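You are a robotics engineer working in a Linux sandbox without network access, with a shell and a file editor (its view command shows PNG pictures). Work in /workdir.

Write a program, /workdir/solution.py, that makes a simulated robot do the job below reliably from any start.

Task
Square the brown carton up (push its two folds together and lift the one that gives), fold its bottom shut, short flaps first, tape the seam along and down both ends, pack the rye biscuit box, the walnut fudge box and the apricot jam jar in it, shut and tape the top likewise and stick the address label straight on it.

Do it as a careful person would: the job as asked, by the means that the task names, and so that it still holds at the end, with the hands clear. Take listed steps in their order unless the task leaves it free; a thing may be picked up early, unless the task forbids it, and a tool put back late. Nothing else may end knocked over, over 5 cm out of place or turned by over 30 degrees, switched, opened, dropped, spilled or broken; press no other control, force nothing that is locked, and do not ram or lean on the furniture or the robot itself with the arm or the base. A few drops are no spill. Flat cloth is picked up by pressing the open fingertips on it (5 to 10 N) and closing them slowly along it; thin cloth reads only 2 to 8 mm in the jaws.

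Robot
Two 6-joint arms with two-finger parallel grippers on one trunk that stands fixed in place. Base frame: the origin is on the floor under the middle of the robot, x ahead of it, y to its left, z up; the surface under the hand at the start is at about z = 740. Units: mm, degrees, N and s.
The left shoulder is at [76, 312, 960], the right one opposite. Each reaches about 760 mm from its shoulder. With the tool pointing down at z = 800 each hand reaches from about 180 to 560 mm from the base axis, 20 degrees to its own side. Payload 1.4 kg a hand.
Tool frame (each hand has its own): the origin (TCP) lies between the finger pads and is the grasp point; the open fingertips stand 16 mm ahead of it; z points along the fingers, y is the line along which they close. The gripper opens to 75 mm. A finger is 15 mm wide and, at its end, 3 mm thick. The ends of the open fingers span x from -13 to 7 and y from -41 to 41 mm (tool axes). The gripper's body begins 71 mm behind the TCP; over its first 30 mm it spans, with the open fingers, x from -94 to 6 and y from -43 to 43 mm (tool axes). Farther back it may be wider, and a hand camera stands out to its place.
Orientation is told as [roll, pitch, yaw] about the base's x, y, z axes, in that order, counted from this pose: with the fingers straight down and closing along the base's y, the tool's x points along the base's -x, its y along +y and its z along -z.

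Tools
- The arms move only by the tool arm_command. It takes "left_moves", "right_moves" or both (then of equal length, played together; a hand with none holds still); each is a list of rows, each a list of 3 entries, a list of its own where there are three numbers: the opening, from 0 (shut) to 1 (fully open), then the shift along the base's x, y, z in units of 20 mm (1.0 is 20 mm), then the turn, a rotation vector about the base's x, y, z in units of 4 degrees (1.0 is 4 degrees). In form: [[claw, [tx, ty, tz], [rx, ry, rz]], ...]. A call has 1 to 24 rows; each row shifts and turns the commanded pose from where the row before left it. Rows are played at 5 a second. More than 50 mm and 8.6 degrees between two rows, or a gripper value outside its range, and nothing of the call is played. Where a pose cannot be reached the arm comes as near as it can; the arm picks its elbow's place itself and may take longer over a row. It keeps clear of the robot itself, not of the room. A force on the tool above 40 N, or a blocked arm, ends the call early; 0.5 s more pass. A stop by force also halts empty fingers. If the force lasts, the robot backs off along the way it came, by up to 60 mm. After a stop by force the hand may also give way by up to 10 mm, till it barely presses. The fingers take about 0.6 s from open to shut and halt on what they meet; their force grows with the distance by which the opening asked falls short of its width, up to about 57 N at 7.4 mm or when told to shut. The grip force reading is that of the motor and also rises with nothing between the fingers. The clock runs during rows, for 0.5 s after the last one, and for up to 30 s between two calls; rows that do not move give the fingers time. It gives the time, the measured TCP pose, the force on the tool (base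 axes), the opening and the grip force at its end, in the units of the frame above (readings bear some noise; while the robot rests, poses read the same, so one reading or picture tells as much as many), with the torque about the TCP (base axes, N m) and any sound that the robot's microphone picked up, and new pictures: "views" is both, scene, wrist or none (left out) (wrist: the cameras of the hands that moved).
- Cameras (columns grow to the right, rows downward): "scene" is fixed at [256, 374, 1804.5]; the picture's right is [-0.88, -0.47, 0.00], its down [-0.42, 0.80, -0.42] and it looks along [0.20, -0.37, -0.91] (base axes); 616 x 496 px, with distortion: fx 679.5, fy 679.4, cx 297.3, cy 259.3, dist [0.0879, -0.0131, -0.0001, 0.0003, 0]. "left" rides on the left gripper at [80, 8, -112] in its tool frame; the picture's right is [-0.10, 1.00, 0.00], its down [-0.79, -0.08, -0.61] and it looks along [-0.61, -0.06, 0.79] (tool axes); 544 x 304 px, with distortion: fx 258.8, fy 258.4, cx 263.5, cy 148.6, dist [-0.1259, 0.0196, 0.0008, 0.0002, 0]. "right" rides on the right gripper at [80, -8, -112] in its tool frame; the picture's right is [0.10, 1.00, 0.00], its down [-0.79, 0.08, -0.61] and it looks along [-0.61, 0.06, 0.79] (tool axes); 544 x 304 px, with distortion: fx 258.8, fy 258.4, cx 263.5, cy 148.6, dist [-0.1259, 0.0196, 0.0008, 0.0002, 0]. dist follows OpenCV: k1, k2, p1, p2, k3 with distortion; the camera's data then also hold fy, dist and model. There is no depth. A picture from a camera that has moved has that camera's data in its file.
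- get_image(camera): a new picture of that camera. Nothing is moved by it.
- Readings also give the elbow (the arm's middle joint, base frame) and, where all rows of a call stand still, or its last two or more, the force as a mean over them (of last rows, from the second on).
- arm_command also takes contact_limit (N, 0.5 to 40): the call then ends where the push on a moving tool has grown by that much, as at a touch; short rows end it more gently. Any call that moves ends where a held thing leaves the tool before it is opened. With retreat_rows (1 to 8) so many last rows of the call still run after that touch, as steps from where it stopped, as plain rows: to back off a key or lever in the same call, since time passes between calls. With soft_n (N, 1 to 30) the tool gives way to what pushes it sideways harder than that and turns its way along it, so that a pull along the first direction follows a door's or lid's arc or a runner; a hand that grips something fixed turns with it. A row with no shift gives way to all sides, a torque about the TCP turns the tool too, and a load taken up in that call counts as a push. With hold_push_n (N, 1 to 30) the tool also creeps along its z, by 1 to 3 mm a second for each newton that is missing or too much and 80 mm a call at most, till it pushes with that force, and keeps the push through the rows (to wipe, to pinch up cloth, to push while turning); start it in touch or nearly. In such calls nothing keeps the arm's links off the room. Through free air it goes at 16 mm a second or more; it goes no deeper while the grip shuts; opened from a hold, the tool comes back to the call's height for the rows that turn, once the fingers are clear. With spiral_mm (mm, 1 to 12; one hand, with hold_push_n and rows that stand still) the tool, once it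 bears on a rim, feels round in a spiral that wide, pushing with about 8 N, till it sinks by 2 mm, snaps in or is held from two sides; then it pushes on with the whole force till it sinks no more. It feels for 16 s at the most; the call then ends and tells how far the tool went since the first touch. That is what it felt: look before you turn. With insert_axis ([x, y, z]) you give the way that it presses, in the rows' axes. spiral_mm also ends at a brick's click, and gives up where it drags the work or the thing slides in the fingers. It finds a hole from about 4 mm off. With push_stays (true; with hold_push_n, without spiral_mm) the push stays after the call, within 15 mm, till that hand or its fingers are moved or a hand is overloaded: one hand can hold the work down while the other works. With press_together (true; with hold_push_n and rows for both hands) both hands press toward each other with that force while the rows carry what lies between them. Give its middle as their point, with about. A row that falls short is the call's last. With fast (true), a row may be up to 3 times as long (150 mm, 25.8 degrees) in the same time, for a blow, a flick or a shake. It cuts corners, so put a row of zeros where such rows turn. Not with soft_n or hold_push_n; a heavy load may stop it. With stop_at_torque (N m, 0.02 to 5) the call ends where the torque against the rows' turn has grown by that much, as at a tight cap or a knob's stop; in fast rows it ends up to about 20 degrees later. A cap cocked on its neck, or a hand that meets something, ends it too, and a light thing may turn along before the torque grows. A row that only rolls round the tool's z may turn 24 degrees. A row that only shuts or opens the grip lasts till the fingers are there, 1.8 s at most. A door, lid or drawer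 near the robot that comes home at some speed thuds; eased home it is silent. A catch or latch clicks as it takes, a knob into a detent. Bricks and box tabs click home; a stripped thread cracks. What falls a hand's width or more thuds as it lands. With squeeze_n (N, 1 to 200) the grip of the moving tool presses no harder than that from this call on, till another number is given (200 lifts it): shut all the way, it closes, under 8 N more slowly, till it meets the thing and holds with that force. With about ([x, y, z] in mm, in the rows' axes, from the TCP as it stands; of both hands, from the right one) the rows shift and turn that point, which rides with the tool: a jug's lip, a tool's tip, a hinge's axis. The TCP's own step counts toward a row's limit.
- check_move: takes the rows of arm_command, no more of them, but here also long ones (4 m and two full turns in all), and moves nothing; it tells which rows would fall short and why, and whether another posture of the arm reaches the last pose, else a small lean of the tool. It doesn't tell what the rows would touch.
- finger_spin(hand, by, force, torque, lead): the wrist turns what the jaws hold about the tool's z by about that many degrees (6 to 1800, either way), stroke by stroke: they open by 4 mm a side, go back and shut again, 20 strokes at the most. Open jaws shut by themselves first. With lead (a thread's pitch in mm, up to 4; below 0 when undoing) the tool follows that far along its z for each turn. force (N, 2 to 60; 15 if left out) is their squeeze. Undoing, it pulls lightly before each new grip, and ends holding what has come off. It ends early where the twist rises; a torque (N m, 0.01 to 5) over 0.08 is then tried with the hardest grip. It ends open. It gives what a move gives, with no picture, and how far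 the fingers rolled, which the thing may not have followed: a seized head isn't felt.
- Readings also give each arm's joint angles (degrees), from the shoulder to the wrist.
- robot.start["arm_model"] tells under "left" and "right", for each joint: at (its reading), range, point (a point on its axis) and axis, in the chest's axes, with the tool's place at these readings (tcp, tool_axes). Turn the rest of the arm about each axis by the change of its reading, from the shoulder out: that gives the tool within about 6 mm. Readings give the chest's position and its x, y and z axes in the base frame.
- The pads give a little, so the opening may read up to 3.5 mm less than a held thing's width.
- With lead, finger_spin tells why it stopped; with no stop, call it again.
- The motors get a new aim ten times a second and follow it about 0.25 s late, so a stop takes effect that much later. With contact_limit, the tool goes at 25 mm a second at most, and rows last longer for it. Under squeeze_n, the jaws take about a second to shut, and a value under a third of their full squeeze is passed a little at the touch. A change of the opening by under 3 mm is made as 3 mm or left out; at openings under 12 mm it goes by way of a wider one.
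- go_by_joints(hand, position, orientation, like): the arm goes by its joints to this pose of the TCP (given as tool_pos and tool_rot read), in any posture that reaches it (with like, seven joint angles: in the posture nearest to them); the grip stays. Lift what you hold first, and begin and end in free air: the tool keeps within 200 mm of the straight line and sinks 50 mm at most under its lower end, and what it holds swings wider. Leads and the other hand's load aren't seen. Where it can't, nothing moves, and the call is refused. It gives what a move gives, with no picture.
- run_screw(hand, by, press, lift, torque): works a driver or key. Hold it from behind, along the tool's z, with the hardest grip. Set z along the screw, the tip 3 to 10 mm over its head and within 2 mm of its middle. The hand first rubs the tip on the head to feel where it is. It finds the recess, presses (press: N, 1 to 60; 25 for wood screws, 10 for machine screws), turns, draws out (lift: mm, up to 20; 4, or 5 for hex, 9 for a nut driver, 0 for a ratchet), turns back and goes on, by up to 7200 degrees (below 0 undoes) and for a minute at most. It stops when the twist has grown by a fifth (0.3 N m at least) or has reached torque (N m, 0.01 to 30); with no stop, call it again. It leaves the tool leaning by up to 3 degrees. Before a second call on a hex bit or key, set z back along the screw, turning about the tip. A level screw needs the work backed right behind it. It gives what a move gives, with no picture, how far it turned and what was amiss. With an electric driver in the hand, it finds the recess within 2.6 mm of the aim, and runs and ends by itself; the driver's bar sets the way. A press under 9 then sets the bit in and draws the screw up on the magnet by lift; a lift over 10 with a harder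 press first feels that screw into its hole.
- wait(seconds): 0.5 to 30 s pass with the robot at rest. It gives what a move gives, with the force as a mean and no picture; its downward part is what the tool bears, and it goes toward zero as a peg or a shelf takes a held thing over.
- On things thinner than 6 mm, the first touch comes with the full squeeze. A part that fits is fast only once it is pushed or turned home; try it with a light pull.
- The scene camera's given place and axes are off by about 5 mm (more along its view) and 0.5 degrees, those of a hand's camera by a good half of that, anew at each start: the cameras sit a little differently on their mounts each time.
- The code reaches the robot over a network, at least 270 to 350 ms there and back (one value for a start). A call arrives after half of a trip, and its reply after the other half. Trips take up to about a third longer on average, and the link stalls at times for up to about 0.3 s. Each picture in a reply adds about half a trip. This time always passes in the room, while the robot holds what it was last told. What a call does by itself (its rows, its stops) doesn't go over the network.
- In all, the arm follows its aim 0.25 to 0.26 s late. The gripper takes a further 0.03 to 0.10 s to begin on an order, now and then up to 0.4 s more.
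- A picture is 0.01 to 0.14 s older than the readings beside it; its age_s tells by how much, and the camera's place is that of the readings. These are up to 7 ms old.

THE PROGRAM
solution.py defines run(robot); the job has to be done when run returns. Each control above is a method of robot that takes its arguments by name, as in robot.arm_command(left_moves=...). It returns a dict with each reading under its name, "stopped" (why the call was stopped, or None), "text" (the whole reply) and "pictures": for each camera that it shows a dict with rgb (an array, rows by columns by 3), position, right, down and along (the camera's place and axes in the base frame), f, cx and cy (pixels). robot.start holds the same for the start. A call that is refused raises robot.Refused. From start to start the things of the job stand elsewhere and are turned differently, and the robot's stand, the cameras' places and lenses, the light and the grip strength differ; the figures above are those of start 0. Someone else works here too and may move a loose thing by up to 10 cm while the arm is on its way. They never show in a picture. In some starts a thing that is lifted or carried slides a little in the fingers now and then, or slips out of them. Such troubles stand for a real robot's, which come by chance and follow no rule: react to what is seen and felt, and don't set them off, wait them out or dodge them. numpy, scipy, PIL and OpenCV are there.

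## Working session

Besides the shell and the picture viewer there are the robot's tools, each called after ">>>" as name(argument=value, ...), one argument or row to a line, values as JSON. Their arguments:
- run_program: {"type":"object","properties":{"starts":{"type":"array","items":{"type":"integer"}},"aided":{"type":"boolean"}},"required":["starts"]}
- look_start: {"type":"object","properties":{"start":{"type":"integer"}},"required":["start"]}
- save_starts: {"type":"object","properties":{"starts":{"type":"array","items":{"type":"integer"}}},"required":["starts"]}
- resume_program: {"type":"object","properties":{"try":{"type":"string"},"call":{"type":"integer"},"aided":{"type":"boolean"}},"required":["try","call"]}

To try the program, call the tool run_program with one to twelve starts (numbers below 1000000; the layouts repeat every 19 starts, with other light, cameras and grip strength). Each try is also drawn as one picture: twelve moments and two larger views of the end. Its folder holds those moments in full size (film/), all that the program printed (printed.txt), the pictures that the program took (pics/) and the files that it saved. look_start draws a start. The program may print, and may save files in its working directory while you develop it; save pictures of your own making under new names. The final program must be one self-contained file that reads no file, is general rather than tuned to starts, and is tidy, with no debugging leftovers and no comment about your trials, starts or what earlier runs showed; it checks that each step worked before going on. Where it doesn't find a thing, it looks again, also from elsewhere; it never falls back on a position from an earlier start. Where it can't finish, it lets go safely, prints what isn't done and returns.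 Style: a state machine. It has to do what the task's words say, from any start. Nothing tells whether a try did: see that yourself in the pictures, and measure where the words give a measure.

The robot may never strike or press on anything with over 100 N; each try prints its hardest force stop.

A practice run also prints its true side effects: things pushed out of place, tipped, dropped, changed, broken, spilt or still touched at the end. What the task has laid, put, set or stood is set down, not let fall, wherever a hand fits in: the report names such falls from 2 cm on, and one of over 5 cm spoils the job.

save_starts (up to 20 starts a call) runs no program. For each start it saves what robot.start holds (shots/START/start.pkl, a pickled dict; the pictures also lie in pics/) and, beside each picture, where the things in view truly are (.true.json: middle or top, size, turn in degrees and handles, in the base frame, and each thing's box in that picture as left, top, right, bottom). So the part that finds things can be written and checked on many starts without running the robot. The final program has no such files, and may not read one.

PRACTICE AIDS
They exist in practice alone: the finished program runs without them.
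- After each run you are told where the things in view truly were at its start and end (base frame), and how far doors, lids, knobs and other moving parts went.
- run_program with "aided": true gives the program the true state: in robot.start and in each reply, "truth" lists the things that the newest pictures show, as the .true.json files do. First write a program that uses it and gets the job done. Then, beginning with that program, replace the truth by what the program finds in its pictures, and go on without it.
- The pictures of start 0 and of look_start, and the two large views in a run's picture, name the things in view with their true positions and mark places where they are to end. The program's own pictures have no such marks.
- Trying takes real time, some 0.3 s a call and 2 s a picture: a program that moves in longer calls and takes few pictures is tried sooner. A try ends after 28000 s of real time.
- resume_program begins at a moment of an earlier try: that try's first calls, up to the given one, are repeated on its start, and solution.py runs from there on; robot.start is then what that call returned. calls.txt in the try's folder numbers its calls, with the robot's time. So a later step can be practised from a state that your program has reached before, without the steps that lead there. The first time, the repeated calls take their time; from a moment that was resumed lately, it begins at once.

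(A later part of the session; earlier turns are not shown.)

```bash
cd /workdir; cat src/c_poses.py
```

```text
# ---------------------------------------------------------------- how the hands meet the things

LABEL_ASIDE = -38  # from the seam to the middle of the label


def touching(hand, point, R, force, grip=0, tip=None):
    """The pose that puts a point of the fingertips on that point and pushes there."""
    pose = Pose(point - R @ (tip_corner(R, force, grip) if tip is None else tip), R, grip)
    return pushing(hand, pose, (force, point))


def gun_grip(roller, axes, grip=0):
    """The right hand on the handle of the gun, with the hand's camera over the roll."""
    return Pose(roller + axes @ HANDLE, axes @ np.diag([1., -1, -1]) @ rot(Y, 8), grip)


def held_gun(hand):
    """The roller and the axes of the gun in a hand with that pose."""
    axes = hand.R @ gun_grip(np.zeros(3), np.eye(3)).R.T
    return hand.p - axes @ HANDLE, axes


GUN_BALLS = np.array([(x, 33.5, 0, 17) for x in range(-283, -155, 20)] + [(0, 0, z, 14) for z in (-16, 0, 16)]
                     + [(-103.5 + 36 * cos(t), 58.5 + 36 * sin(t), z, 21) for t in range(0, 360, 45) for z in (-10, 10)]
                     + [(-30, 21, z, 16) for z in (-14, 14)])


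def gun_balls():
    """Balls that cover the gun, in the axes of the hand that holds it."""
    grip = gun_grip(np.zeros(3), np.eye(3))
    return [(*((part[:3] - grip.p) @ grip.R), part[3]) for part in GUN_BALLS]


def lying_gun(place, lift=0):
    """The roller and the axes of the gun while it lies at that place."""
    axes = rot(Z, place[2])
    return vec(*place[:2], TABLE + 29 + lift) + axes @ ROLLER, axes


def gun_pinch(place, pitch, lift=0, grip=0):
    """The right hand on the handle the other way round, as it can reach it where the gun first lies."""
    roller, axes = lying_gun(place, lift)
    return Pose(roller + axes @ vec(-225, 33.5, -1), axes @ rot(Y, -pitch) @ DOWN, grip)


def gun_turning(start, end):
    """The places through which the gun goes as it turns about its roll."""
    def roll(yaw):
        return rot(Z, yaw) @ vec(38, 8, 0)

    return [place - roll(place[2]) for place in np.linspace(start + roll(start[2]), end + roll(end[2]), 7)]


def goods_grip(name, place, swing, lean=0, lift=0, grip=1):
    """The left hand on one of the goods, swung by so much from its length; leaning off the robot, it takes the middle."""
    past, height, dip = (-5, 32, 54) if name == JAR else (GOODS[name][0] / 2 - 15, 28, 80)
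    azimuth = place[2] + swing
    return Pose(vec(*place[:2], TABLE + height + lift) + heading(azimuth) * past * (not lean),
                rot(Y, lean) @ frame(heading(azimuth, dip), y=heading(azimuth + 90)), grip)


class Sleeve:
    """The carton while it lies: u runs from its left fold to the right one, v away from the robot."""

    def __init__(self, x, y, yaw, along=0, tilts=((0, 30), (0, 30))):
        self.u, self.v = heading(yaw), heading(yaw + 90)
        self.origin = vec(x, y, TABLE) + self.v * along
        self.upright = rot(Z, yaw + 90) @ DOWN
        self.pitch = {hand: rot(self.u, pitch) for hand, (pitch, _) in zip(HANDS, tilts)}
        self.lean = {hand: lean for hand, (_, lean) in zip(HANDS, tilts)}
        self.felt, self.floor = {hand: 0 for hand in HANDS}, 0

    def edge(self, hand, R):
        return vec(np.interp(R[2, 0], (-.1, .1), (7, -13)), -3 * SIDE[hand], 16)

    def finger(self, hand, u, z, force=0):
        """The leading edge of a shut hand's fingertips at that place, pushing toward the other hand."""
        side = SIDE[hand]
        R = self.pitch[hand] @ rot(self.v, -side * self.lean[hand]) @ self.upright
        point = self.origin + self.u * (u + self.felt[hand]) + Z * (z + self.floor * (hand == 'left'))
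        return touching(hand, point, R, side * force * self.u, 0, self.edge(hand, R))

    def beside(self, out, heights):
        return {hand: self.finger(hand, u - SIDE[hand] * out, z) for hand, u, z in zip(HANDS, (-101, 251), heights)}

    def squeezed(self, angle, force, heights):
        """Both folds pushed together, where their layers meet, while the right one rises."""
        return {'left': self.finger('left', -101 + .3 * force, heights[0], force),
                'right': self.finger('right', 101 + 150 * cos(angle) - .3 * force,
                                     heights[1] + 150 * sin(angle) - 5 - angle / 12, force)}

    def on_top(self, hand):
        u = -20 if hand == 'left' else 150
        return self.origin + self.u * u + Z * (10 + u / 100)

    def pressing(self, z, forces=None):
        """Both hands on top of the flat carton."""
        return {hand: touching(hand, self.on_top(hand) + Z * z,
                               self.pitch[hand] @ rot(self.v, -SIDE[hand] * 12) @ self.upright,
                               forces[hand] if forces else -.01 * Z) for hand in HANDS}

    def astride(self, angle, shift, press=0, out=0):
        """The right hand's fingers on both sides of the raised fold."""
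        R = rot(self.v, 24) @ self.pitch['right'] @ self.upright
        u = shift + out + 103 + 150 * cos(angle) - min(12 * cos(angle) / sin(angle), 5)
        tip = vec(np.interp(R[2, 0], (-.1, .1), (7, -13)), -22, 16)
        return Pose(self.origin + self.u * u + Z * (150 * sin(angle) - 11 - press) - R @ tip, R, 44 / OPENING)

    def opened(self, angle, shift):
        return {'left': self.finger('left', shift - 102, np.interp(angle, (40, 90), (7, 18)), 2),
                'right': self.astride(angle, shift, np.interp(angle, (40, 80), (8, 0)))}


def upper_hinge(x, y, yaw, angle):
    """The hinge of the lying carton's upper flap on the robot's side."""
    return vec(x, y, TABLE + 1 + 2 * WIDE * sin(angle)) + heading(yaw) * WIDE * cos(angle) - heading(yaw + 90) * 53


def flap_pinch(hinge, azimuth, angle, grip=0, reach=52):
    """The right hand on a flap that leans toward it, at that angle over the level."""
    along = heading(azimuth, angle)
    return Pose(hinge - along * reach, frame(along, x=heading(azimuth - 90)), grip)


def scooping(hinge, azimuth, dip):
    """The right hand's lower finger gets under a level flap; then the fingers shut and bend it up between them."""
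    R = flap_pinch(hinge, azimuth, dip).R

    def tip_at(finger, out, up, gap):
        tip = R[:, 2] * 16 + finger * heading(azimuth, dip - 90) * gap / 2
        return Pose(hinge - heading(azimuth) * out + Z * up - tip, R, gap / OPENING)

    return ([tip_at(-1, out, up, 64) for out, up in ((92, 35), (92, -14), (66, -24))]
            + [tip_at(1, 29, 11, 52), tip_at(1, 33, 3, 40)]
            + [tip_at(1, 36 * cos(t), 36 * sin(t), 39 * sin(dip - t) + 4) for t in np.linspace(0, dip, 5)])


def label_pinch(point, azimuth, dip, gap=0):
    """The tip of the right hand's lower finger at that point, under a label that runs along the azimuth."""
    R = frame(heading(azimuth, dip), x=heading(azimuth - 90)) @ rot(Y, -20)
    return Pose(point - R @ vec(-3, gap / 2, 16), R, gap / OPENING)


def peeling(x, y, yaw, dip, shy=0):
    """The lower finger gets under the end that juts out of the feeder and lifts it; the upper one shuts on it."""
    bar, azimuth = vec(x, y, TABLE) + rot(Z, yaw) @ (LABEL - Y * 29.5), yaw + 90
    return [label_pinch(bar - heading(azimuth) * (out + shy) + Z * up, azimuth, dip, gap) for out, up, gap in (
        (55, 5, 40), (32, -14, 40), (10, -22, 40), (9, -6, 28), (8, 4, 16), (6, 9, 0), (0, 50, 0), (0, 110, 0))]


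def crease(angle, reach):
    """The force that holds a flap at that angle."""
    return np.interp(angle, (0, 12, 100), (0, 340, 420)) / reach


class Rim:
    """The upright carton's upper end: s runs along the seam to the near end, o to the left, z up from the hinges."""

    def __init__(self, end, x, y, seam, skew=0):
        self.end, self.seam, self.skew = end, seam, skew
        self.middle, self.axes = vec(x, y, RIM[end]), seam_axes(seam)
        self.a, self.d = self.axes[:, 0], self.axes[:, 1]

    def at(self, s, o, z):
        return self.middle + self.axes @ vec(s, o, z)

    def way(self, s, o, z):
        return self.axes @ vec(s, o, z)

    def flap(self, name, angle, reach, along, gap):
        """A point on the outer face of a flap, and the direction that folds it."""
        across = self.way(sin(self.skew), cos(self.skew), 0)
        sign = 1 if name in ('near', 'left') else -1
        if name in ('near', 'far'):
            hinge, out = self.at(sign * LONG, 0, -4) + across * along, sign * np.cross(Z, across)
        else:
            hinge, out = self.at(along, 0, 0) + sign * WIDE * across, sign * self.d
        normal = out * cos(angle) + Z * sin(angle)
        return hinge + (Z * cos(angle) - out * sin(angle)) * reach + normal * gap, -normal

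    def from_near(self, dip, roll=0):
        return rot(self.a, roll) @ frame(heading(self.seam + 180, dip), y=self.d)

    def from_right(self, dip, roll=0):
        return rot(self.d, roll) @ frame(heading(self.seam - 90, dip), y=self.a)

    def tipped(self, tilt, last_angle, lift=0):
        """The right hand on the left flap while the carton is tilted on the lower edge of its right side."""
        hinge = self.at(0, 154 * sin(tilt) - 181 * cos(tilt) - WIDE, 181 * sin(tilt) + 154 * cos(tilt) - 182 + lift)
        return flap_pinch(hinge, self.seam - 90, np.interp(tilt, (55, 90), (70, last_angle)))

    def spreading(self, out, z, force=0):
        """Both hands inside, bearing outward on the long flaps."""
        left, right, half = self.from_near(58, 18), self.from_right(52), WIDE * cos(self.skew) + out
        along = WIDE * sin(self.skew)
        return {'left': touching('left', self.at(15 + along, half, z), left, self.d * force, 0, vec(-3, 11, -12)),
                'right': touching('right', self.at(15 - along, -half, z), right, -self.d * force, 0, vec(7, 0, -12))}

    def on_near(self, angle, gap=0, effort=1):
        """The left hand's fingertips near the edge of the near flap; being apart, they keep the carton square."""
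        point, way = self.flap('near', angle, 63, 0, gap)
        R = self.from_near(np.interp(angle, (15, 45, 85), (40, 42, 46) if self.end == 'top' else (22, 32, 44)))
        return touching('left', point, R, way * (crease(angle, 63) * effort + .01), .8, tip_corner(R, way) * (1, 0, 1))

    def on_creased(self, angle, gap=0):
        """The left hand on the near flap once it is creased, low enough to leave room for the right one."""
        point, way = self.flap('near', angle, 45, 8, gap)
        return touching('left', point, self.from_near(36), way * (6.5 * ramp(angle - 2 * gap, 50, 92) + .01))

    def behind_near(self, gap, z=-18, force=0):
        """The left hand's fingertips behind the near wall, just under its hinge."""
        point = self.at(LONG + 2 + gap, 0, z)
        return touching('left', point, self.from_near(40), -self.a * (force + .01), .8, vec(-13, 0, 16))

    def on_far(self, angle, reach, along, gap=0, grip=1):
        """The far one of the right hand's open fingers on the far flap."""
        point, way = self.flap('far', angle, reach, along, gap)
        R = self.from_right(np.interp(angle, (0, 40, 90), (42, 50, 67)), np.interp(angle, (0, 60), (12, 20)))
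        return touching('right', point, R, way * crease(angle, reach), grip, vec(7, -grip * OPENING / 2, 16))

    def folding_near(self, angle, gap=0):
        """The left hand folds the near flap; the right one backs the carton up, lower down on the far flap."""
        return {'left': self.on_near(angle, gap), 'right': self.on_far(9 * min(angle / 12, cos(angle)), 50, 0, gap)}

    def folding_far(self, angle, gap=0):
        """The right hand folds the far flap; the left one backs the carton up."""
        return {'left': self.behind_near(gap, force=crease(angle, 60) * cos(angle)),
                'right': self.on_far(angle, 60, np.interp(angle, (45, 90), (0, -32)), gap, .5)}

    def fork(self, z, roll=0, force=0):
        """The right hand's open fingers, one on each short flap."""
        R = self.from_right(70, roll)
        return pushing('right', Pose(self.at(-38.5, -36, z) - R @ vec(7, -38.5, 16), R, 1), (-Z * force, self.at(0, -36, z)))

    def pinch_right(self, angle, grip=0, back=0):
        """The right hand's fingers round the upper edge of the right flap."""
        R = flap_pinch(self.middle, self.seam - 90, 66).R
        return Pose(self.flap('right', angle, 62, 40, 0)[0] - R[:, 2] * back, R, grip)

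    def pinch_top(self, angle, grip=0, back=0):
        """The left hand's fingers round the upper edge of the left flap."""
        R = rot(self.a, -angle) @ self.from_near(58)
        return Pose(self.flap('left', angle, 64, 10, 0)[0] - R[:, 2] * back, R, grip)

    def pinch_left(self, angle, grip=0, back=0, lower=3):
        """The left hand's fingers round the near edge of the left flap."""
        bend = rot(self.a, -angle)
        R = bend @ self.from_near(42 if self.end == 'top' else 22)
        hinge = self.at(88 + WIDE * sin(self.skew), WIDE * cos(self.skew), -lower)
        return Pose(hinge + bend @ Z * 54 - R[:, 2] * back, R, grip)

    def on_left(self, angle, gap=0, force=0, reach=58, along=50):
        """The left hand's fingertips on the left flap, leaning out of the right hand's way."""
        point, way = self.flap('left', angle, reach, along, gap)
        return touching('left', point, frame(self.way(-.7, -.8, -1), x=self.a), way * (force + .01))

    def on_right(self, angle, gap=0, force=None):
        """The right hand's fingertips on the right flap; if no force is given, with the one that creases it."""
        point, way = self.flap('right', angle, 60, np.interp(angle, (20, 45, 70, 90), (45, 30, 8, -5)), gap)
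        R = self.from_right(np.interp(angle, (15, 45, 90), (18, 32, 56)), 15)
        force = crease(angle, 60) * np.interp(angle, (50, 90), (1, .7)) if force is None else force
        return touching('right', point, R, way * force, 0, tip_corner(R, way))

    def holding(self, z, force=0, o=0, grip=.8):
        """The left hand's open fingers, one on each long flap."""
        return touching('left', self.at(80, o, z), self.from_near(52), -Z * force, grip, vec(7, 0, 16))

    def holding_aside(self, gap, force=0):
        """The left hand on the left flap beside the tape."""
        return self.on_left(90, gap, force, 22, 20)

    def taping(self, s, z, lean, along=0, up=0, slip=np.zeros(3)):
        """The gun's roller at that place, its handle leaning toward the near end; slip is in the gun's axes."""
        roller, x = self.at(s, 0, z), -self.a * sin(lean) - Z * cos(lean)
        axes = np.column_stack([x, np.cross(x, self.d), -self.d])
        return pushing('right', gun_grip(roller - axes @ slip, axes),
                       (self.way(along, 0, up), roller), (Z * 4.5, roller + axes @ vec(-120, 45, 0)))

    def on_label(self, s, gap=0, force=0, aside=0):
        """The left hand's fingertips on the label."""
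        R = frame(self.way(-.25, -.8, -1), y=self.a)
        return touching('left', self.at(s, LABEL_ASIDE + aside, 2 + gap), R, -Z * (force + .01))

    def dabbing(self, s, aside=0):
        return [self.on_label(s, gap, force, aside) for gap, force in ((12, 0), (0, 2), (0, 8), (0, 8), (12, 0))]

    def between(self, s, z, gap=0, force=0, weight=0):
        """A fingertip of each hand on the long walls, so that the carton can swing between them."""
        axes = {'left': frame(self.way(-.58, -.66, -.48), y=self.way(0, 1, -.6)),
                'right': frame(self.way(.3, .8, -.5), y=self.a)}
        return {hand: touching(hand, self.at(s, SIDE[hand] * (WIDE + 2 + gap), z - self.middle[2]), R,
                               -SIDE[hand] * self.d * force + Z * weight, 0, tip_corner(R, -SIDE[hand] * self.d))
                for hand, R in axes.items()}

    def inside(self, s, o, z, dip, tilt=0):
        """The left hand over or in the carton, leaning so that its fingers point to the left."""
        return Pose(self.at(s, o, z - self.middle[2]), self.from_near(dip, -tilt))
```

```bash
cd /workdir; grep -n "" runs/142_start122/calls.txt | sed -n 135,175p | cut -c1-220; ls runs/142_start122/pics | tr '\n' ' ' | sed 's/\.json//g' | tr ' ' '\n' | grep -v png | tail -40 | tr '\n' ' '; cat dev/harness.py
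```

```text
135:135 333.7 s arm_command
136:136 334.1 s get_image
137:137 339.9 s arm_command
138:138 340.2 s get_image
139:139 344.4 s arm_command
140:140 349.9 s arm_command
141:141 377.6 s arm_command
142:142 379.3 s arm_command
143:143 379.7 s get_image
144:144 380.3 s get_image
145:145 383.6 s arm_command
146:146 384.0 s get_image
147:147 384.6 s get_image
148:148 386.5 s arm_command
149:149 387.8 s arm_command
150:150 388.9 s arm_command
151:151 391.0 s arm_command
152:152 392.7 s arm_command
153:153 394.8 s arm_command
154:154 400.5 s arm_command
155:155 402.8 s arm_command
156:156 403.2 s get_image
157:157 407.4 s arm_command
158:158 407.7 s get_image
159:159 413.5 s arm_command
160:160 413.8 s get_image
161:161 417.9 s arm_command
162:162 423.4 s arm_command
163:163 450.4 s arm_command
164:164 452.0 s arm_command
165:165 452.4 s get_image
166:166 453.0 s get_image
167:167 456.3 s arm_command
168:168 456.7 s get_image
169:169 457.3 s get_image
170:170 459.2 s arm_command
171:171 460.3 s arm_command
172:172 461.9 s arm_command
173:173 464.0 s arm_command
174:174 465.7 s arm_command
175:175 467.8 s arm_command
090_left 091_scene 102_scene 103_left 104_right 128_scene 129_left 130_right 147_right 148_scene 150_scene 151_right 161_scene 163_left 165_right 172_right 173_scene 175_scene 176_right 185_scene 187_left 189_right 195_right 196_scene 198_scene 199_right 208_scene 210_left 212_right 218_right 219_scene 221_scene 222_right 231_scene 233_left 235_right 241_right 242_scene 244_scene 245_right """development only: runs src/* with truth logging, a watchdog and saved states"""
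import sys,os,signal,pickle,time,types,json,traceback,glob,numpy as np
np.set_printoptions(precision=1,suppress=True,linewidth=220)
FILES=('a_arms.py','b_eyes.py','c_poses.py','d_job.py')
def load(folder=None):
    m=types.ModuleType('prog'); sys.modules['prog']=m
    src=''.join(open('/workdir/src/'+f).read() for f in FILES); f=os.path.abspath('prog.py') if folder else '/workdir/v/prog.py'; open(f,'w').write(src)
    exec(compile(src,f,'exec'),m.__dict__); return m
def I(v): return '('+','.join('-' if np.isnan(x) else str(int(round(x))) for x in v)+')'
class Spy:
    def __init__(s,r): s.r=r; s.start=r.start; s.Refused=r.Refused; s.n=0; s.T={}; s.fresh=set(); s.last=r.start; s.log=[]; s.take(r.start)
    def take(s,x):
        if 'left_tool_pos' in x: s.last=x
        if x.get('truth'):
            for t in x['truth']: s.T[t['name'].replace('brown carton ','')]=t
            s.fresh={t['name'].replace('brown carton ','') for t in x['truth']}
        return x
    def __getattr__(s,k):
        f=getattr(s.r,k)
        def g(**kw):
            if s.n>3000: raise SystemExit
            x=f(**kw); s.n+=1
            odd=[l for l in x['text'].split('\n') if l and not l.startswith(('time_s','left_','right_','chest','stops so far')) and 'joints allow' not in l and not l.startswith('heard: rip') and 'as much as was asked' not in l and not ('left the tool' in l and 'right hand' in l and kw.get('right_moves',[[1]])[-1][0]==0 and x['right_finger_gap']<10 and x['right_finger_gap']>1)]
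            if k!='get_image' and odd and odd!=['heard: snap']: print(f'   [{s.n}]',[(l[:6]+l[l.index('would meet'):] if 'would meet' in l else l)[:90] for l in odd])
            return s.take(x)
        return g
def watchdog(t):
    def boom(*a): traceback.print_stack(a[1]); print('WATCHDOG'); sys.stdout.flush(); os._exit(1)
    try: signal.signal(signal.SIGVTALRM,boom); signal.setitimer(signal.ITIMER_VIRTUAL,t)
    except Exception as e: print('no watchdog',e)
NAMES={'flat carton':'brown carton','gun':'red tape gun','feeder':'label feeder'}
def true_state(P,T,fresh,name):
    """what the world's state of that name should be"""
    nan=np.nan; now=lambda k:T[k]['now'] if k in fresh else nan
    if name in P.RIM:
        F=[f'{x} {name} flap' for x in (('left','right','back','front') if name=='bottom' else ('right','left','back','front'))]
        ang=[T[k]['now'] for k in ('left wall','right wall') if k in fresh]+[180-T[k]['now'] for k in ('back wall',) if k in fresh]
        if 'brown carton' not in fresh: return np.full(8,nan)
        c=T['brown carton']; sk=(ang[0]-90 if ang else 0)*(1 if name=='bottom' else -1); seam=(c['yaw']+180)%360 if name=='bottom' else c['yaw']%360
        m=np.array(c['centre'])+P.seam_axes(seam)@[P.sin(sk),P.cos(sk),0]*76
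        return np.array([*m[:2],seam,sk if ang else nan,*map(now,F)])
    if name=='label':
        if 'address label' not in fresh: return np.full(5,nan)
        L=T['address label']; az=L['yaw']+90; return np.r_[L['centre']+P.heading(az,L['tilt'])*52.5,az,L['tilt']]
    k='brown carton' if 'carton' in name else NAMES.get(name,name)
    if k not in T: return np.full(5 if name=='lying carton' else 3,nan)
    o=[*T[k]['centre'][:2],T[k]['yaw']]
    return np.array(o+[now('right wall'),now('back bottom flap')] if name=='lying carton' else o)
def key(x): return '%.1f_%.0f_%.0f'%(x['time_s'],x['left_tool_pos'][0],x['right_tool_pos'][1])
class Dev:
    """a job with the truth printed beside what it believes"""
    def __init__(s,robot,resume=None,cpu=1500,spy=(),loud=False):
        s.loud=loud
        watchdog(cpu); s.P=P=load('.'); s.r=r=Spy(robot); s.t0=time.time(); s.views=[]
        if robot.start['time_s']>0:
            num=lambda f:np.array([float(v) for v in f.split('_')[-3:]]); me=num(key(robot.start))
            hits=[f for f in sorted(glob.glob('/workdir/runs/*/state_*_*_*.pkl')) if (np.abs(num(f[:-4])-me)<(1.2,2.1,2.1)).all()]
            if not hits:
                for f in sorted(glob.glob('/workdir/runs/110*/state_*.pkl')):
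                    if key(pickle.load(open(f,'rb'))['job'].arms.reply)==key(robot.start): hits=[f]; break
            hits.sort(key=lambda f:(f.split('/')[-2],os.path.getmtime(f)))
            d=pickle.load(open(hits[-1],'rb')); s.j=j=d['job']; r.n=d['n']; r.T=d['T']; j.arms.robot=r
            new=P.Job(types.SimpleNamespace(start=dict(robot.start,pictures={'scene':s.pack(j.scene)[1]})))
            if 'todo' not in vars(j): j.todo=list(P.TASKS)[(0 if 'bottom' not in j.world.slots else 1 if j.end=='bottom' else 2+len(j.packed)):]
            for old,fresh in ((j,new),(j.arms,new.arms),(j.world,new.world)):
                for k,v in vars(fresh).items(): vars(old).setdefault(k,v)
        else: s.j=j=P.Job(r)
        look,shoot,observe=P.Job.look,P.World.shoot,P.World.observe; s.seen=[]
        def looked(j,name,spread,views,*a,**k):
            s.seen=[]; before=j.world[name]; ok=look(j,name,spread,views,*a,**k); t=true_state(P,r.T,s.fresh,name); e=j.world[name]-t
            if len(t)==3: e[2]=P.wrap(e[2],180)*(name!=P.JAR)
            line=f' [{r.n}] look {name[:7]} {"%.2f"%ok if ok else "NO"} true{I(t)} err{I(e)} '+' '.join(s.seen[:6]); log.write(line+'\n')
            if s.loud or (not ok and j.state not in('square','find_carton')) or ok and np.nanmax(np.r_[0,np.abs(e[:2])])>30: print(line[:100])
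            s.fresh=set(); s.views.append((r.n,name,spread,before,j.world[name],t,[s.pack(v) for v in views])); return ok
        s.shots=[]
        def shot(w,c): v=shoot(w,c); s.fresh|=r.fresh; s.shots=s.shots[-5:]+[v]; return v
        def observed(w,v,names,trial=False,**k):
            o=observe(w,v,names,trial,**k)
            if not trial: s.seen.append(v.camera[0]+'%d/%d'%o[names[0]])
            return o
        play=P.Arms.play; log=open('log.txt','w')
        def played(a,tracks,**k):
            try: return play(a,tracks,**k)
            finally:
                M,o=(j.rim().axes,j.rim().middle) if j.end in j.world.things else (np.eye(3),0)
                log.write(f'{r.n} {j.state[:9]} t{a.reply["time_s"]:.0f}'+''.join(f' |{h[0]} {I((a.pose(h).p-o)@M)} e{I((a.pose(h).p-a.goal(h).p)@M)} F{I(a.force(h)@M)} g{a.gap(h):.0f}' for h in tracks)+' '+' '.join(l[7:] for l in a.reply['text'].split('\n') if l.startswith('heard')).replace('rip, ','')+(s.peek() if j.state in spy else '')+'\n'); log.flush()
        P.Arms.play=played
        lar=P.Job.look_at_roller
        def rolled(j): s.seen=[]; w=j.world; b=(w.mean.copy(),w.cov.copy(),dict(w.slots),list(w.things),w.fixed,j.end,tuple(j.arms.pose('right'))); o=lar(j); pickle.dump((b,[s.pack(v) for v in s.shots[-2:]],s.peek()),open(f'roller_{r.n}.pkl','wb')); log.write(f' [{r.n}] slip {I(o)} {s.peek()}\n'); return o
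        P.Job.look_at_roller=rolled
        share=P.View.share
        def shared(v,stuff,pts):
            o=share(v,stuff,pts)
            if len(o)<20: log.write(f' [{r.n}] share {stuff} {np.round(o*100,1)}\n'); s.views.append((r.n,'share',stuff,pts,(v.eye,v.R),None,[s.pack(v)]))
            return o
        P.View.share=shared
        s.fresh=set(); P.Job.look,P.World.shoot,P.World.observe=looked,shot,observed
    @staticmethod
    def pack(v): return (v.camera,dict(position=v.told.p,right=v.told.R[:,0],down=v.told.R[:,1],along=v.told.R[:,2],f=v.K[0,0],fy=v.K[1,1],cx=v.K[0,2],cy=v.K[1,2],dist=v.dist,rgb=v.rgb),{h:tuple(x) for h,x in v.readings.items()})
    def peek(s):
        j,P,r=s.j,s.P,s.r; r.get_image(camera='scene'); o=' ##'; T=r.T; A=j.arms
        if j.state in('stand_up','set_upright','turn_over') and 'brown carton' in r.fresh:
            k=P.Rim('bottom',*j.place); c=np.array(T['brown carton']['centre']); o=f' ## at{I((c-k.middle*(1,1,0))@k.axes)} tilt{T["brown carton"].get("tilt")} '+str({n[:12]:round(T[n]['now']) for n in r.fresh if 'now' in T[n] and abs(T[n]['now'])>4 and ('bottom' in n or j.state=='stand_up')})
            if 'inside' in r.fresh: o+=' up'+I(((T['inside']['top']-c)@k.axes))
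            return o
        if j.end not in j.world.things: return ''
        t=true_state(P,T,r.fresh,j.end); k=j.rim()
        if not np.isnan(t[0]): s.rim=P.Rim(j.end,*t[:3]); o+=' box'+I(np.r_[(s.rim.middle-k.middle)@k.axes[:,:2],t[2]-k.seam,t[3:]])
        k=getattr(s,'rim',k)
        if j.state=='turn_over' and 'inside' in r.fresh: c=np.array(T['brown carton']['centre']); u=(T['inside']['top']-c)@k.axes; o=f' ## swing {P.atan2(u[0],-u[2]):.0f} side {u[1]:.0f} at{I((c-k.middle*(1,1,0))@k.axes)}'
        if j.state in('pack','pick_goods'): o=' ##'+''.join(f' {n[0]}'+I(np.r_[(T[n]['centre']-k.middle*(1,1,0)-(0,0,740))@k.axes,P.wrap(T[n]['yaw']-k.seam,180)]) for n in P.GOODS if n in r.fresh)
        if 'label' in j.state and 'address label' in r.fresh: L=T['address label']; o+=' label'+I(np.r_[(L['centre']-k.middle)@k.axes,P.wrap(L['yaw']+90-k.seam,180),L['tilt'],np.array(L['foot_top_z'])-848])
        elif A.load['right'] and 'red tape gun' in r.fresh:
            g=T['red tape gun']; h=A.pose('right'); g0=P.gun_grip(np.zeros(3),np.eye(3)); Rg=h.R@g0.R.T; mine=h.p-Rg@g0.p; c=np.array(g['centre'])
            Rg=P.turn(np.degrees(np.cross(P.unit(Rg@[-94,-17,0]),P.unit(g['handles'][0]-c))))@Rg; ro=c+Rg@P.ROLLER
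            o+=' roller'+I((ro-k.middle)@k.axes)+' off'+I((ro-mine)@Rg)+' ax'+I(np.degrees(P.held_gun(h)[1][:,2]@k.axes)[::2])
        return o
    def keep(s):
        a=s.j.arms; reply=a.reply; a.robot=None; a.reply={k:v for k,v in reply.items() if k not in('pictures','truth')}
        try: pickle.dump(dict(job=s.j,n=s.r.n,T=s.r.T),open(f'state_{s.r.n}_{key(s.r.last)}.pkl','wb'))
        finally: a.robot=s.r; a.reply=reply
    def tell(s,tag='',name=None):
        """the true state from a new scene picture"""
        j=s.j; P=s.P; r=s.r; r.get_image(camera='scene'); name=name or [k for k in j.world.things if k in P.RIM or 'carton' in k][0]
        o=f' [{r.n}] {tag} true{I(true_state(P,r.T,r.fresh,name))}'
        if name in P.RIM:
            k=j.rim(); o+=''.join(f' {h[0]}{I((j.arms.pose(h).p-k.middle)@k.axes)}F{I(j.arms.force(h)@k.axes)}' for h in P.HANDS)
        print(o)
    def run(s,until=(),most=60,troubles=6):
        j=s.j; P=s.P; s.troubles=0; s.states=open('states.txt','w')
        try:
            for _ in range(most):
                if j.state=='done' or j.state in until or (j.state,j.end) in until: break
                st=j.state; j.step(); s.keep()
                if j.state=='recover':
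                    print('  TROUBLE',s.r.n,s.peek()); s.troubles+=1
                    if s.troubles>troubles: break
                if st=='tape' and not j.taped: print('  not whole',end=' ')
                s.states.write(f'{s.r.n} {j.state}; '); s.states.flush()
                if s.loud or j.state in('true_up','refold','set_upright','recover','square'): print(f'{s.r.n} {j.state};',end=' ')
        except P.Trouble as e: print('TROUBLE',j.state,repr(e)[:200],traceback.extract_tb(e.__traceback__)[-3:][0].line[:70]); s.tell()
        finally: print('todo',j.todo,f'{time.time()-s.t0:.0f}s cpu {time.process_time():.0f}'); pickle.dump(s.views,open('views.pkl','wb'))
```

```bash
cd /workdir; sed -n 195,488p src/a_arms.py
```

```text
    p, R = chain(hand, q)[:2]
    return Pose(p[0], R[0])


def offset_pose(hand, pose, offsets):
    return pose_of(hand, solve(hand, pose.p, pose.R)[0] + offsets)


def within_limits(hand, pose):
    """The pose, tilted about its TCP as far as the wrist's limits call for."""
    for _ in range(4):
        q = solve(hand, pose.p, pose.R)[0]
        allowed = np.clip(q, LIMITS[:, 0] + 1.5, LIMITS[:, 1] - 1.5)
        if np.abs(allowed - q)[3:].max() > .3:
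            pose = pose._replace(R=pose_of(hand, allowed).R)
    return pose


def pushing(hand, pose, *loads):
    """What to command so that the soft joints leave the tool at pose while it exerts loads (force, point)."""
    q = solve(hand, pose.p, pose.R)[0]
    points, axes = (part[0] for part in chain(hand, q)[2:])
    torque = sum((np.cross(at - points, force) * axes).sum(1) for force, at in loads) / 1000
    return pose_of(hand, q + np.degrees(torque / STIFFNESS))._replace(grip=pose.grip, aim=pose.p)


def tip_corner(R, along, grip=0):
    """The corner of the fingertips that leads along that direction, in tool axes."""
    local = R.T @ along
    return vec(7 if local[0] > 0 else -13, (3 + grip * OPENING / 2) * np.sign(local[1]), 16)


def balls(hand, q, grip, load=()):
    """Middles and radii of balls that cover the arm, for rows of joint angles."""
    half = grip * OPENING / 2
    finger = ((-3, 2, 9, 9), (-6, 4, -6, 13), (-28, 4, -10, 11), (-8, 7, -28, 15), (-48, 6, -30, 14),
              (-10, 9, -54, 17), (-42, 9, -54, 17), (-76, 9, -54, 17))
    tool = [(x, s * (half + y), z, r) for x, y, z, r in finger for s in (1, -1)]
    tool += [(x, y, -80, 19) for x in (-78, -44, -10) for y in (-29, 0, 29)]
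    tool += [(-80, 0, -106, 20), (-44, 0, -115, 35), (-44, 0, -150, 35)]
    tool += [(x, 8 * SIDE[hand], -112, r) for x, r in ((10, 11), (32, 11), (54, 11), (80, 21))]
    tool = np.array(tool + list(load), float)
    p, R, points, _ = chain(hand, q)
    middles, radii = [p[:, None] + tool[:, :3] @ R.transpose(0, 2, 1)], list(tool[:, 3])
    for a, b, count, radius in ((4, 3, 3, 37), (3, 2, 7, 36), (2, 1, 7, 38)):
        along = np.linspace(0, 1, count)[:, None]
        middles.append(points[:, a, None] + (points[:, b, None] - points[:, a, None]) * along)
        radii += [radius] * count
    return np.concatenate(middles, 1), np.array(radii)


def gaps(balls_a, balls_b):
    """For each row and each of the first balls, how far it is from the nearest of the second."""
    (a, radii_a), (b, radii_b) = balls_a, balls_b
    squares = (a ** 2).sum(-1)[..., None] + (b ** 2).sum(-1)[:, None] - 2 * a @ b.transpose(0, 2, 1)
    return (np.sqrt(np.maximum(squares, 0)) - radii_b).min(-1) - radii_a


def room(steps, blocks, load=(), enough=25):
    """The least that the arms have to spare over steps of poses, to their limits, the blocks and each other.

    The load is the right hand's.
    """
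    least, covers = enough, {}
    for hand in HANDS:
        rows = [i for i, step in enumerate(steps) if hand in step]
        if rows:
            q, spare = zip(*(solve(hand, *steps[i][hand][:2]) for i in rows))
            grip = max(steps[i][hand].grip or 0 for i in rows)
            middles, radii = balls(hand, np.array(q), grip, load if hand == 'right' else ())
            covers[hand] = (np.array(rows), middles, radii)
            stretch = 1.5 * (min(angles[2] for angles in q) - STRETCHED)
            least = min(least, 2 * min(spare), stretch, (distances(middles, blocks + BODY) - radii).min(),
                        (middles[..., 2] - radii)[:, FINGER_BALLS:].min() - TABLE)
    if len(covers) == 2:
        _, *both = np.intersect1d(covers['left'][0], covers['right'][0], return_indices=True)
        if len(both[0]):
            pair = [(middles[rows, FINGER_BALLS:], radii[FINGER_BALLS:])
                    for rows, (_, middles, radii) in zip(both, covers.values())]
            least = min(least, gaps(*pair).min())
    return least


def arm_blocks(hand, pose, pad):
    """The arm as the cameras see it; the fingers and their base come first."""
    blocks = []
    for s in (1, -1):
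        for z, back in ((8, -20), (-8, -38), (-24, -58), (-40, -80), (-60, -95)):
            thick = 3 + (24 - z) * .27
            mid = ((back + 7) / 2, s * (pose.grip * OPENING + thick) / 2, z)
            blocks.append(block(mid, vec(7 - back, thick, 18) + pad))
    blocks += [block((-44, 0, -82), vec(104, 96, 30) + pad), block((-44, 0, -150), vec(66, 66, 120) + pad),
               block((35, 8 * SIDE[hand], -112), vec(120, 24, 26) + pad)]
    blocks = moved(blocks, pose.p, pose.R)
    points = chain(hand, solve(hand, pose.p, pose.R)[0])[2][0]
    for a, b in zip(points[1:4], points[2:5]):
        axes = frame(b - a, y=np.cross(b - a, Z) + 1e-6)
        blocks.append(block((a + b) / 2, vec(80, 90, norm(b - a) + 50) + pad, axes=axes))
    return blocks


class Arms:
    """Both arms, in true poses: the joints' offsets are taken out of readings and commands."""

    def __init__(self, robot):
        self.robot = robot
        self.reply = robot.start
        self.offsets = {hand: np.zeros(6) for hand in HANDS}
        self.trim = {hand: np.zeros(3) for hand in HANDS}
        self.load = {hand: () for hand in HANDS}
        self.sent = {hand: self.reading(hand) for hand in HANDS}
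        self.heard = ''
        self.random = np.random.default_rng(0)

    def gap(self, hand):
        return self.reply[hand + '_finger_gap']

    def force(self, hand):
        return vec(*self.reply[hand + '_ft_force'])

    def reading(self, hand):
        R = Rotation.from_euler('xyz', self.reply[hand + '_tool_rot'], degrees=True).as_matrix() @ DOWN
        return Pose(vec(*self.reply[hand + '_tool_pos']), R, float(np.clip(self.gap(hand) / OPENING, 0, 1)))

    def pose(self, hand):
        reading = self.reading(hand)
        return offset_pose(hand, reading, self.offsets[hand])._replace(grip=reading.grip)

    def goal(self, hand):
        return offset_pose(hand, self.sent[hand], self.offsets[hand])._replace(grip=self.sent[hand].grip)

    def wait(self, seconds):
        self.reply = self.robot.wait(seconds=seconds)

    def rows(self, hand, poses):
        """The rows that take the hand through the poses; the last one is noted as sent."""
        rows = []
        for pose in poses:
            old, new = self.sent[hand], within_limits(hand, offset_pose(hand, pose, -self.offsets[hand]))
            shift, swing = at_most(new.p - old.p, 49), at_most(turn_of(new.R @ old.R.T), 8.5)
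            rows.append([float(pose.grip), (shift / 20).tolist(), (swing / 4).tolist()])
            self.sent[hand] = Pose(old.p + shift, turn(swing) @ old.R, float(pose.grip))
        return rows

    def play(self, tracks, **options):
        """Plays one pose a row for each hand; tells whether a touch that was asked for ended it."""
        first, count = 0, max(map(len, tracks.values()))
        while first < count:
            part = range(first, min(first + 24, count))
            moves = {hand + '_moves': self.rows(hand, [track[min(i, len(track) - 1)] for i in part])
                     for hand, track in tracks.items()}
            self.reply = self.robot.arm_command(**moves, **options)
            text, stopped = self.reply['text'], str(self.reply['stopped'] or '')
            self.heard += ' '.join(line for line in text.split('\n') if 'heard' in line)
            short = [float(length) for length in re.findall(r'short by ([\d.]+) mm', text)]
            if stopped or short:
                for hand in tracks:
                    self.sent[hand] = self.reading(hand)._replace(grip=self.sent[hand].grip)
            if 'left the tool' in stopped and not any(self.load[hand] for hand in tracks):
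                first += max(int(re.search(r'\d+', stopped)[0]) - 1, 1)
            elif stopped and 'contact_limit' in options:
                return True
            elif stopped:
                raise Blocked(stopped)
            else:
                first += 24
        return False

    def move(self, step=30, swing=7, rest=0, learn=0, **given):
        """Goes straight through the poses given for each hand, both in step.

        learn is the share of the last pose's miss that is added to the moves that follow.
        """
        ways = {hand: given.pop(hand) for hand in HANDS if hand in given}
        ways = {hand: way if isinstance(way, list) else [way] for hand, way in ways.items()}
        now = {hand: self.goal(hand) for hand in ways}
        tracks = {hand: [] for hand in ways}
        for k in range(max(map(len, ways.values()))):
            to = {}
            for hand, way in ways.items():
                p, R, grip, _ = way[min(k, len(way) - 1)]
                to[hand] = Pose(now[hand].p if p is None else p + self.trim[hand],
                                now[hand].R if R is None else R, now[hand].grip if grip is None else grip)
            turns = {hand: turn_of(to[hand].R @ now[hand].R.T) for hand in ways}
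            need = max(max(norm(to[hand].p - now[hand].p) / step, norm(turns[hand]) / swing) for hand in ways)
            count = max(int(np.ceil(need - .01)), 1)
            for hand in ways:
                for part in np.arange(1, count + 1) / count:
                    p = now[hand].p + (to[hand].p - now[hand].p) * part
                    tracks[hand].append(Pose(p, turn(turns[hand] * part) @ now[hand].R, to[hand].grip))
            now = to
        touched = self.play({hand: track + track[-1:] * rest for hand, track in tracks.items()}, **given)
        if learn and not touched:
            for hand, way in ways.items():
                self.correct(hand, way[-1], learn)
        return touched

    def together(self, steps, **options):
        return self.move(**{hand: [step[hand] for step in steps] for hand in steps[0]}, **options)

    def correct(self, hand, pose, share):
        if pose.p is not None:
            miss = (pose.p if pose.aim is None else pose.aim) - self.pose(hand).p
            self.trim[hand] = at_most(self.trim[hand] + share * miss, 16)

    def untrim(self, *hands):
        for hand in hands or HANDS:
            self.trim[hand] = np.zeros(3)

    def shift(self, hand, by, grip=None, **options):
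        return self.move(**{hand: Pose(self.goal(hand).p - self.trim[hand] + by, None, grip)}, **options)

    def jaws(self, hand, grip, **options):
        self.move(**{hand: Pose(None, None, grip)}, rest=2, **options)

    def clearance(self, hand, q, grip, blocks):
        """For rows of joint angles, how far each of the arm's balls is from the blocks and the other arm."""
        middles, radii = mine = balls(hand, q, grip, self.load[hand])
        other = self.pose(OTHER[hand])
        theirs = balls(OTHER[hand], solve(OTHER[hand], other.p, other.R)[0], other.grip, self.load[OTHER[hand]])
        sagged = middles - Z * (LOADED_SAG if self.load[hand] else 0)
        things = np.minimum(distances(sagged, blocks + BODY), sagged[..., 2] - TABLE) - radii
        return np.minimum(things, gaps(mine, theirs))

    def route(self, hand, start, end, blocks):
        """Joint angles to pass through on a way that keeps clear of everything."""
        grip = max(start.grip, end.grip)
        ends = np.array([solve(hand, pose.p, pose.R)[0] for pose in (start, end)])
        at_ends = self.clearance(hand, ends, grip, blocks)
        weights = vec(6, 6, 5, 4, 3.5, 2)

        def free(q, margin):
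            away = norm((q[:, None] - ends) * weights)[..., None]
            need = np.minimum((at_ends - 3 + .12 * away).min(1), margin)
            return (self.clearance(hand, q, grip, blocks) >= need).all(1)

        def between(a, b):
            return np.linspace(a, b, int(norm((b - a) * weights) / 14) + 2)

        low, high = LIMITS[:, 0] + 3, LIMITS[:, 1] - 3
        high[2] = max(FOLDED, *ends[:, 2])
        nearby = [solve(hand, pose.p + by, pose.R)[0] for pose in (start, end)
                  for by in (Z * 45, Z * 110, -pose.R[:, 2] * 45, -pose.R[:, 2] * 100)]
        for margin, spread in ((22, 8), (20, 16), (14, 28), (8, 20), (2, 35)):
            line = ends[0] + (ends[1] - ends[0]) * self.random.uniform(-.1, 1.1, (90, 1))
            drawn = line + self.random.normal(size=(90, 6)) * spread + vec(0, -.6, 0, 0, 0, 0) * spread
            drawn = np.clip(np.vstack([nearby, drawn]), low, high)
            graph = np.vstack([ends, drawn[free(drawn, margin)]])
            cost, tried = norm((graph[:, None] - graph) * weights) + 15, set()
            for _ in range(120):
                length, before = dijkstra(cost, indices=1, return_predecessors=True)
                if not np.isfinite(length[0]):
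                    break
                way = [0]
                while way[-1] != 1:
                    way.append(before[way[-1]])
                for a, b in zip(way, way[1:]):
                    if (a, b) not in tried and not free(between(graph[a], graph[b]), margin).all():
                        cost[a, b] = cost[b, a] = 0
                        break
                    tried.add((a, b))
                else:
                    return graph[way]
        raise Trouble(f'the {hand} arm finds no free way')

    def catch_up(self, hand):
        """After a stop the robot's aim may not be the one that was sent; a free hand shows where it is."""
        reading, sent = self.reading(hand), self.sent[hand]
        sag = Z * (7 if self.load[hand] else 3)
        if norm(reading.p + sag - sent.p) > 9 or norm(turn_of(reading.R @ sent.R.T)) > 5:
            self.sent[hand] = Pose(reading.p + sag, reading.R, sent.grip)

    def travel(self, hand, pose, blocks, step=35):
        """Goes to a pose through free air, round the blocks, and notes by how much it missed."""
        self.catch_up(hand)
        start = self.goal(hand)
        pose = within_limits(hand, pose)._replace(grip=start.grip if pose.grip is None else pose.grip)
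        if slack(hand, pose) < 0:
            raise Trouble(f'the {hand} arm cannot reach its place')
        way = self.route(hand, start, pose, blocks)
        p, R = chain(hand, np.vstack([np.linspace(a, b, 100) for a, b in zip(way, way[1:])]))[:2]
        moves, swings = norm(np.diff(p, axis=0)), norm(turn_of(R[1:] @ R[:-1].transpose(0, 2, 1)))
        gone = np.cumsum(np.maximum(moves, 3 * swings))
        pace = np.minimum(1, .4 + np.minimum(gone, gone[-1] - gone) / 120)
        rows = np.cumsum(np.maximum(moves / step, swings / 7.5) / pace)
        picks = np.searchsorted(rows, np.linspace(0, rows[-1], int(rows[-1]) + 2)[1:-1])
        track = [Pose(p[i], R[i], pose.grip) for i in (*picks, -1)]
        self.untrim(hand)
        self.play({hand: track})
        if norm(self.pose(hand).p - pose.p) > (45 if self.load[hand] else 25):
            raise Blocked(f'the {hand} hand did not get to its place')
        self.correct(hand, pose, .9)
```

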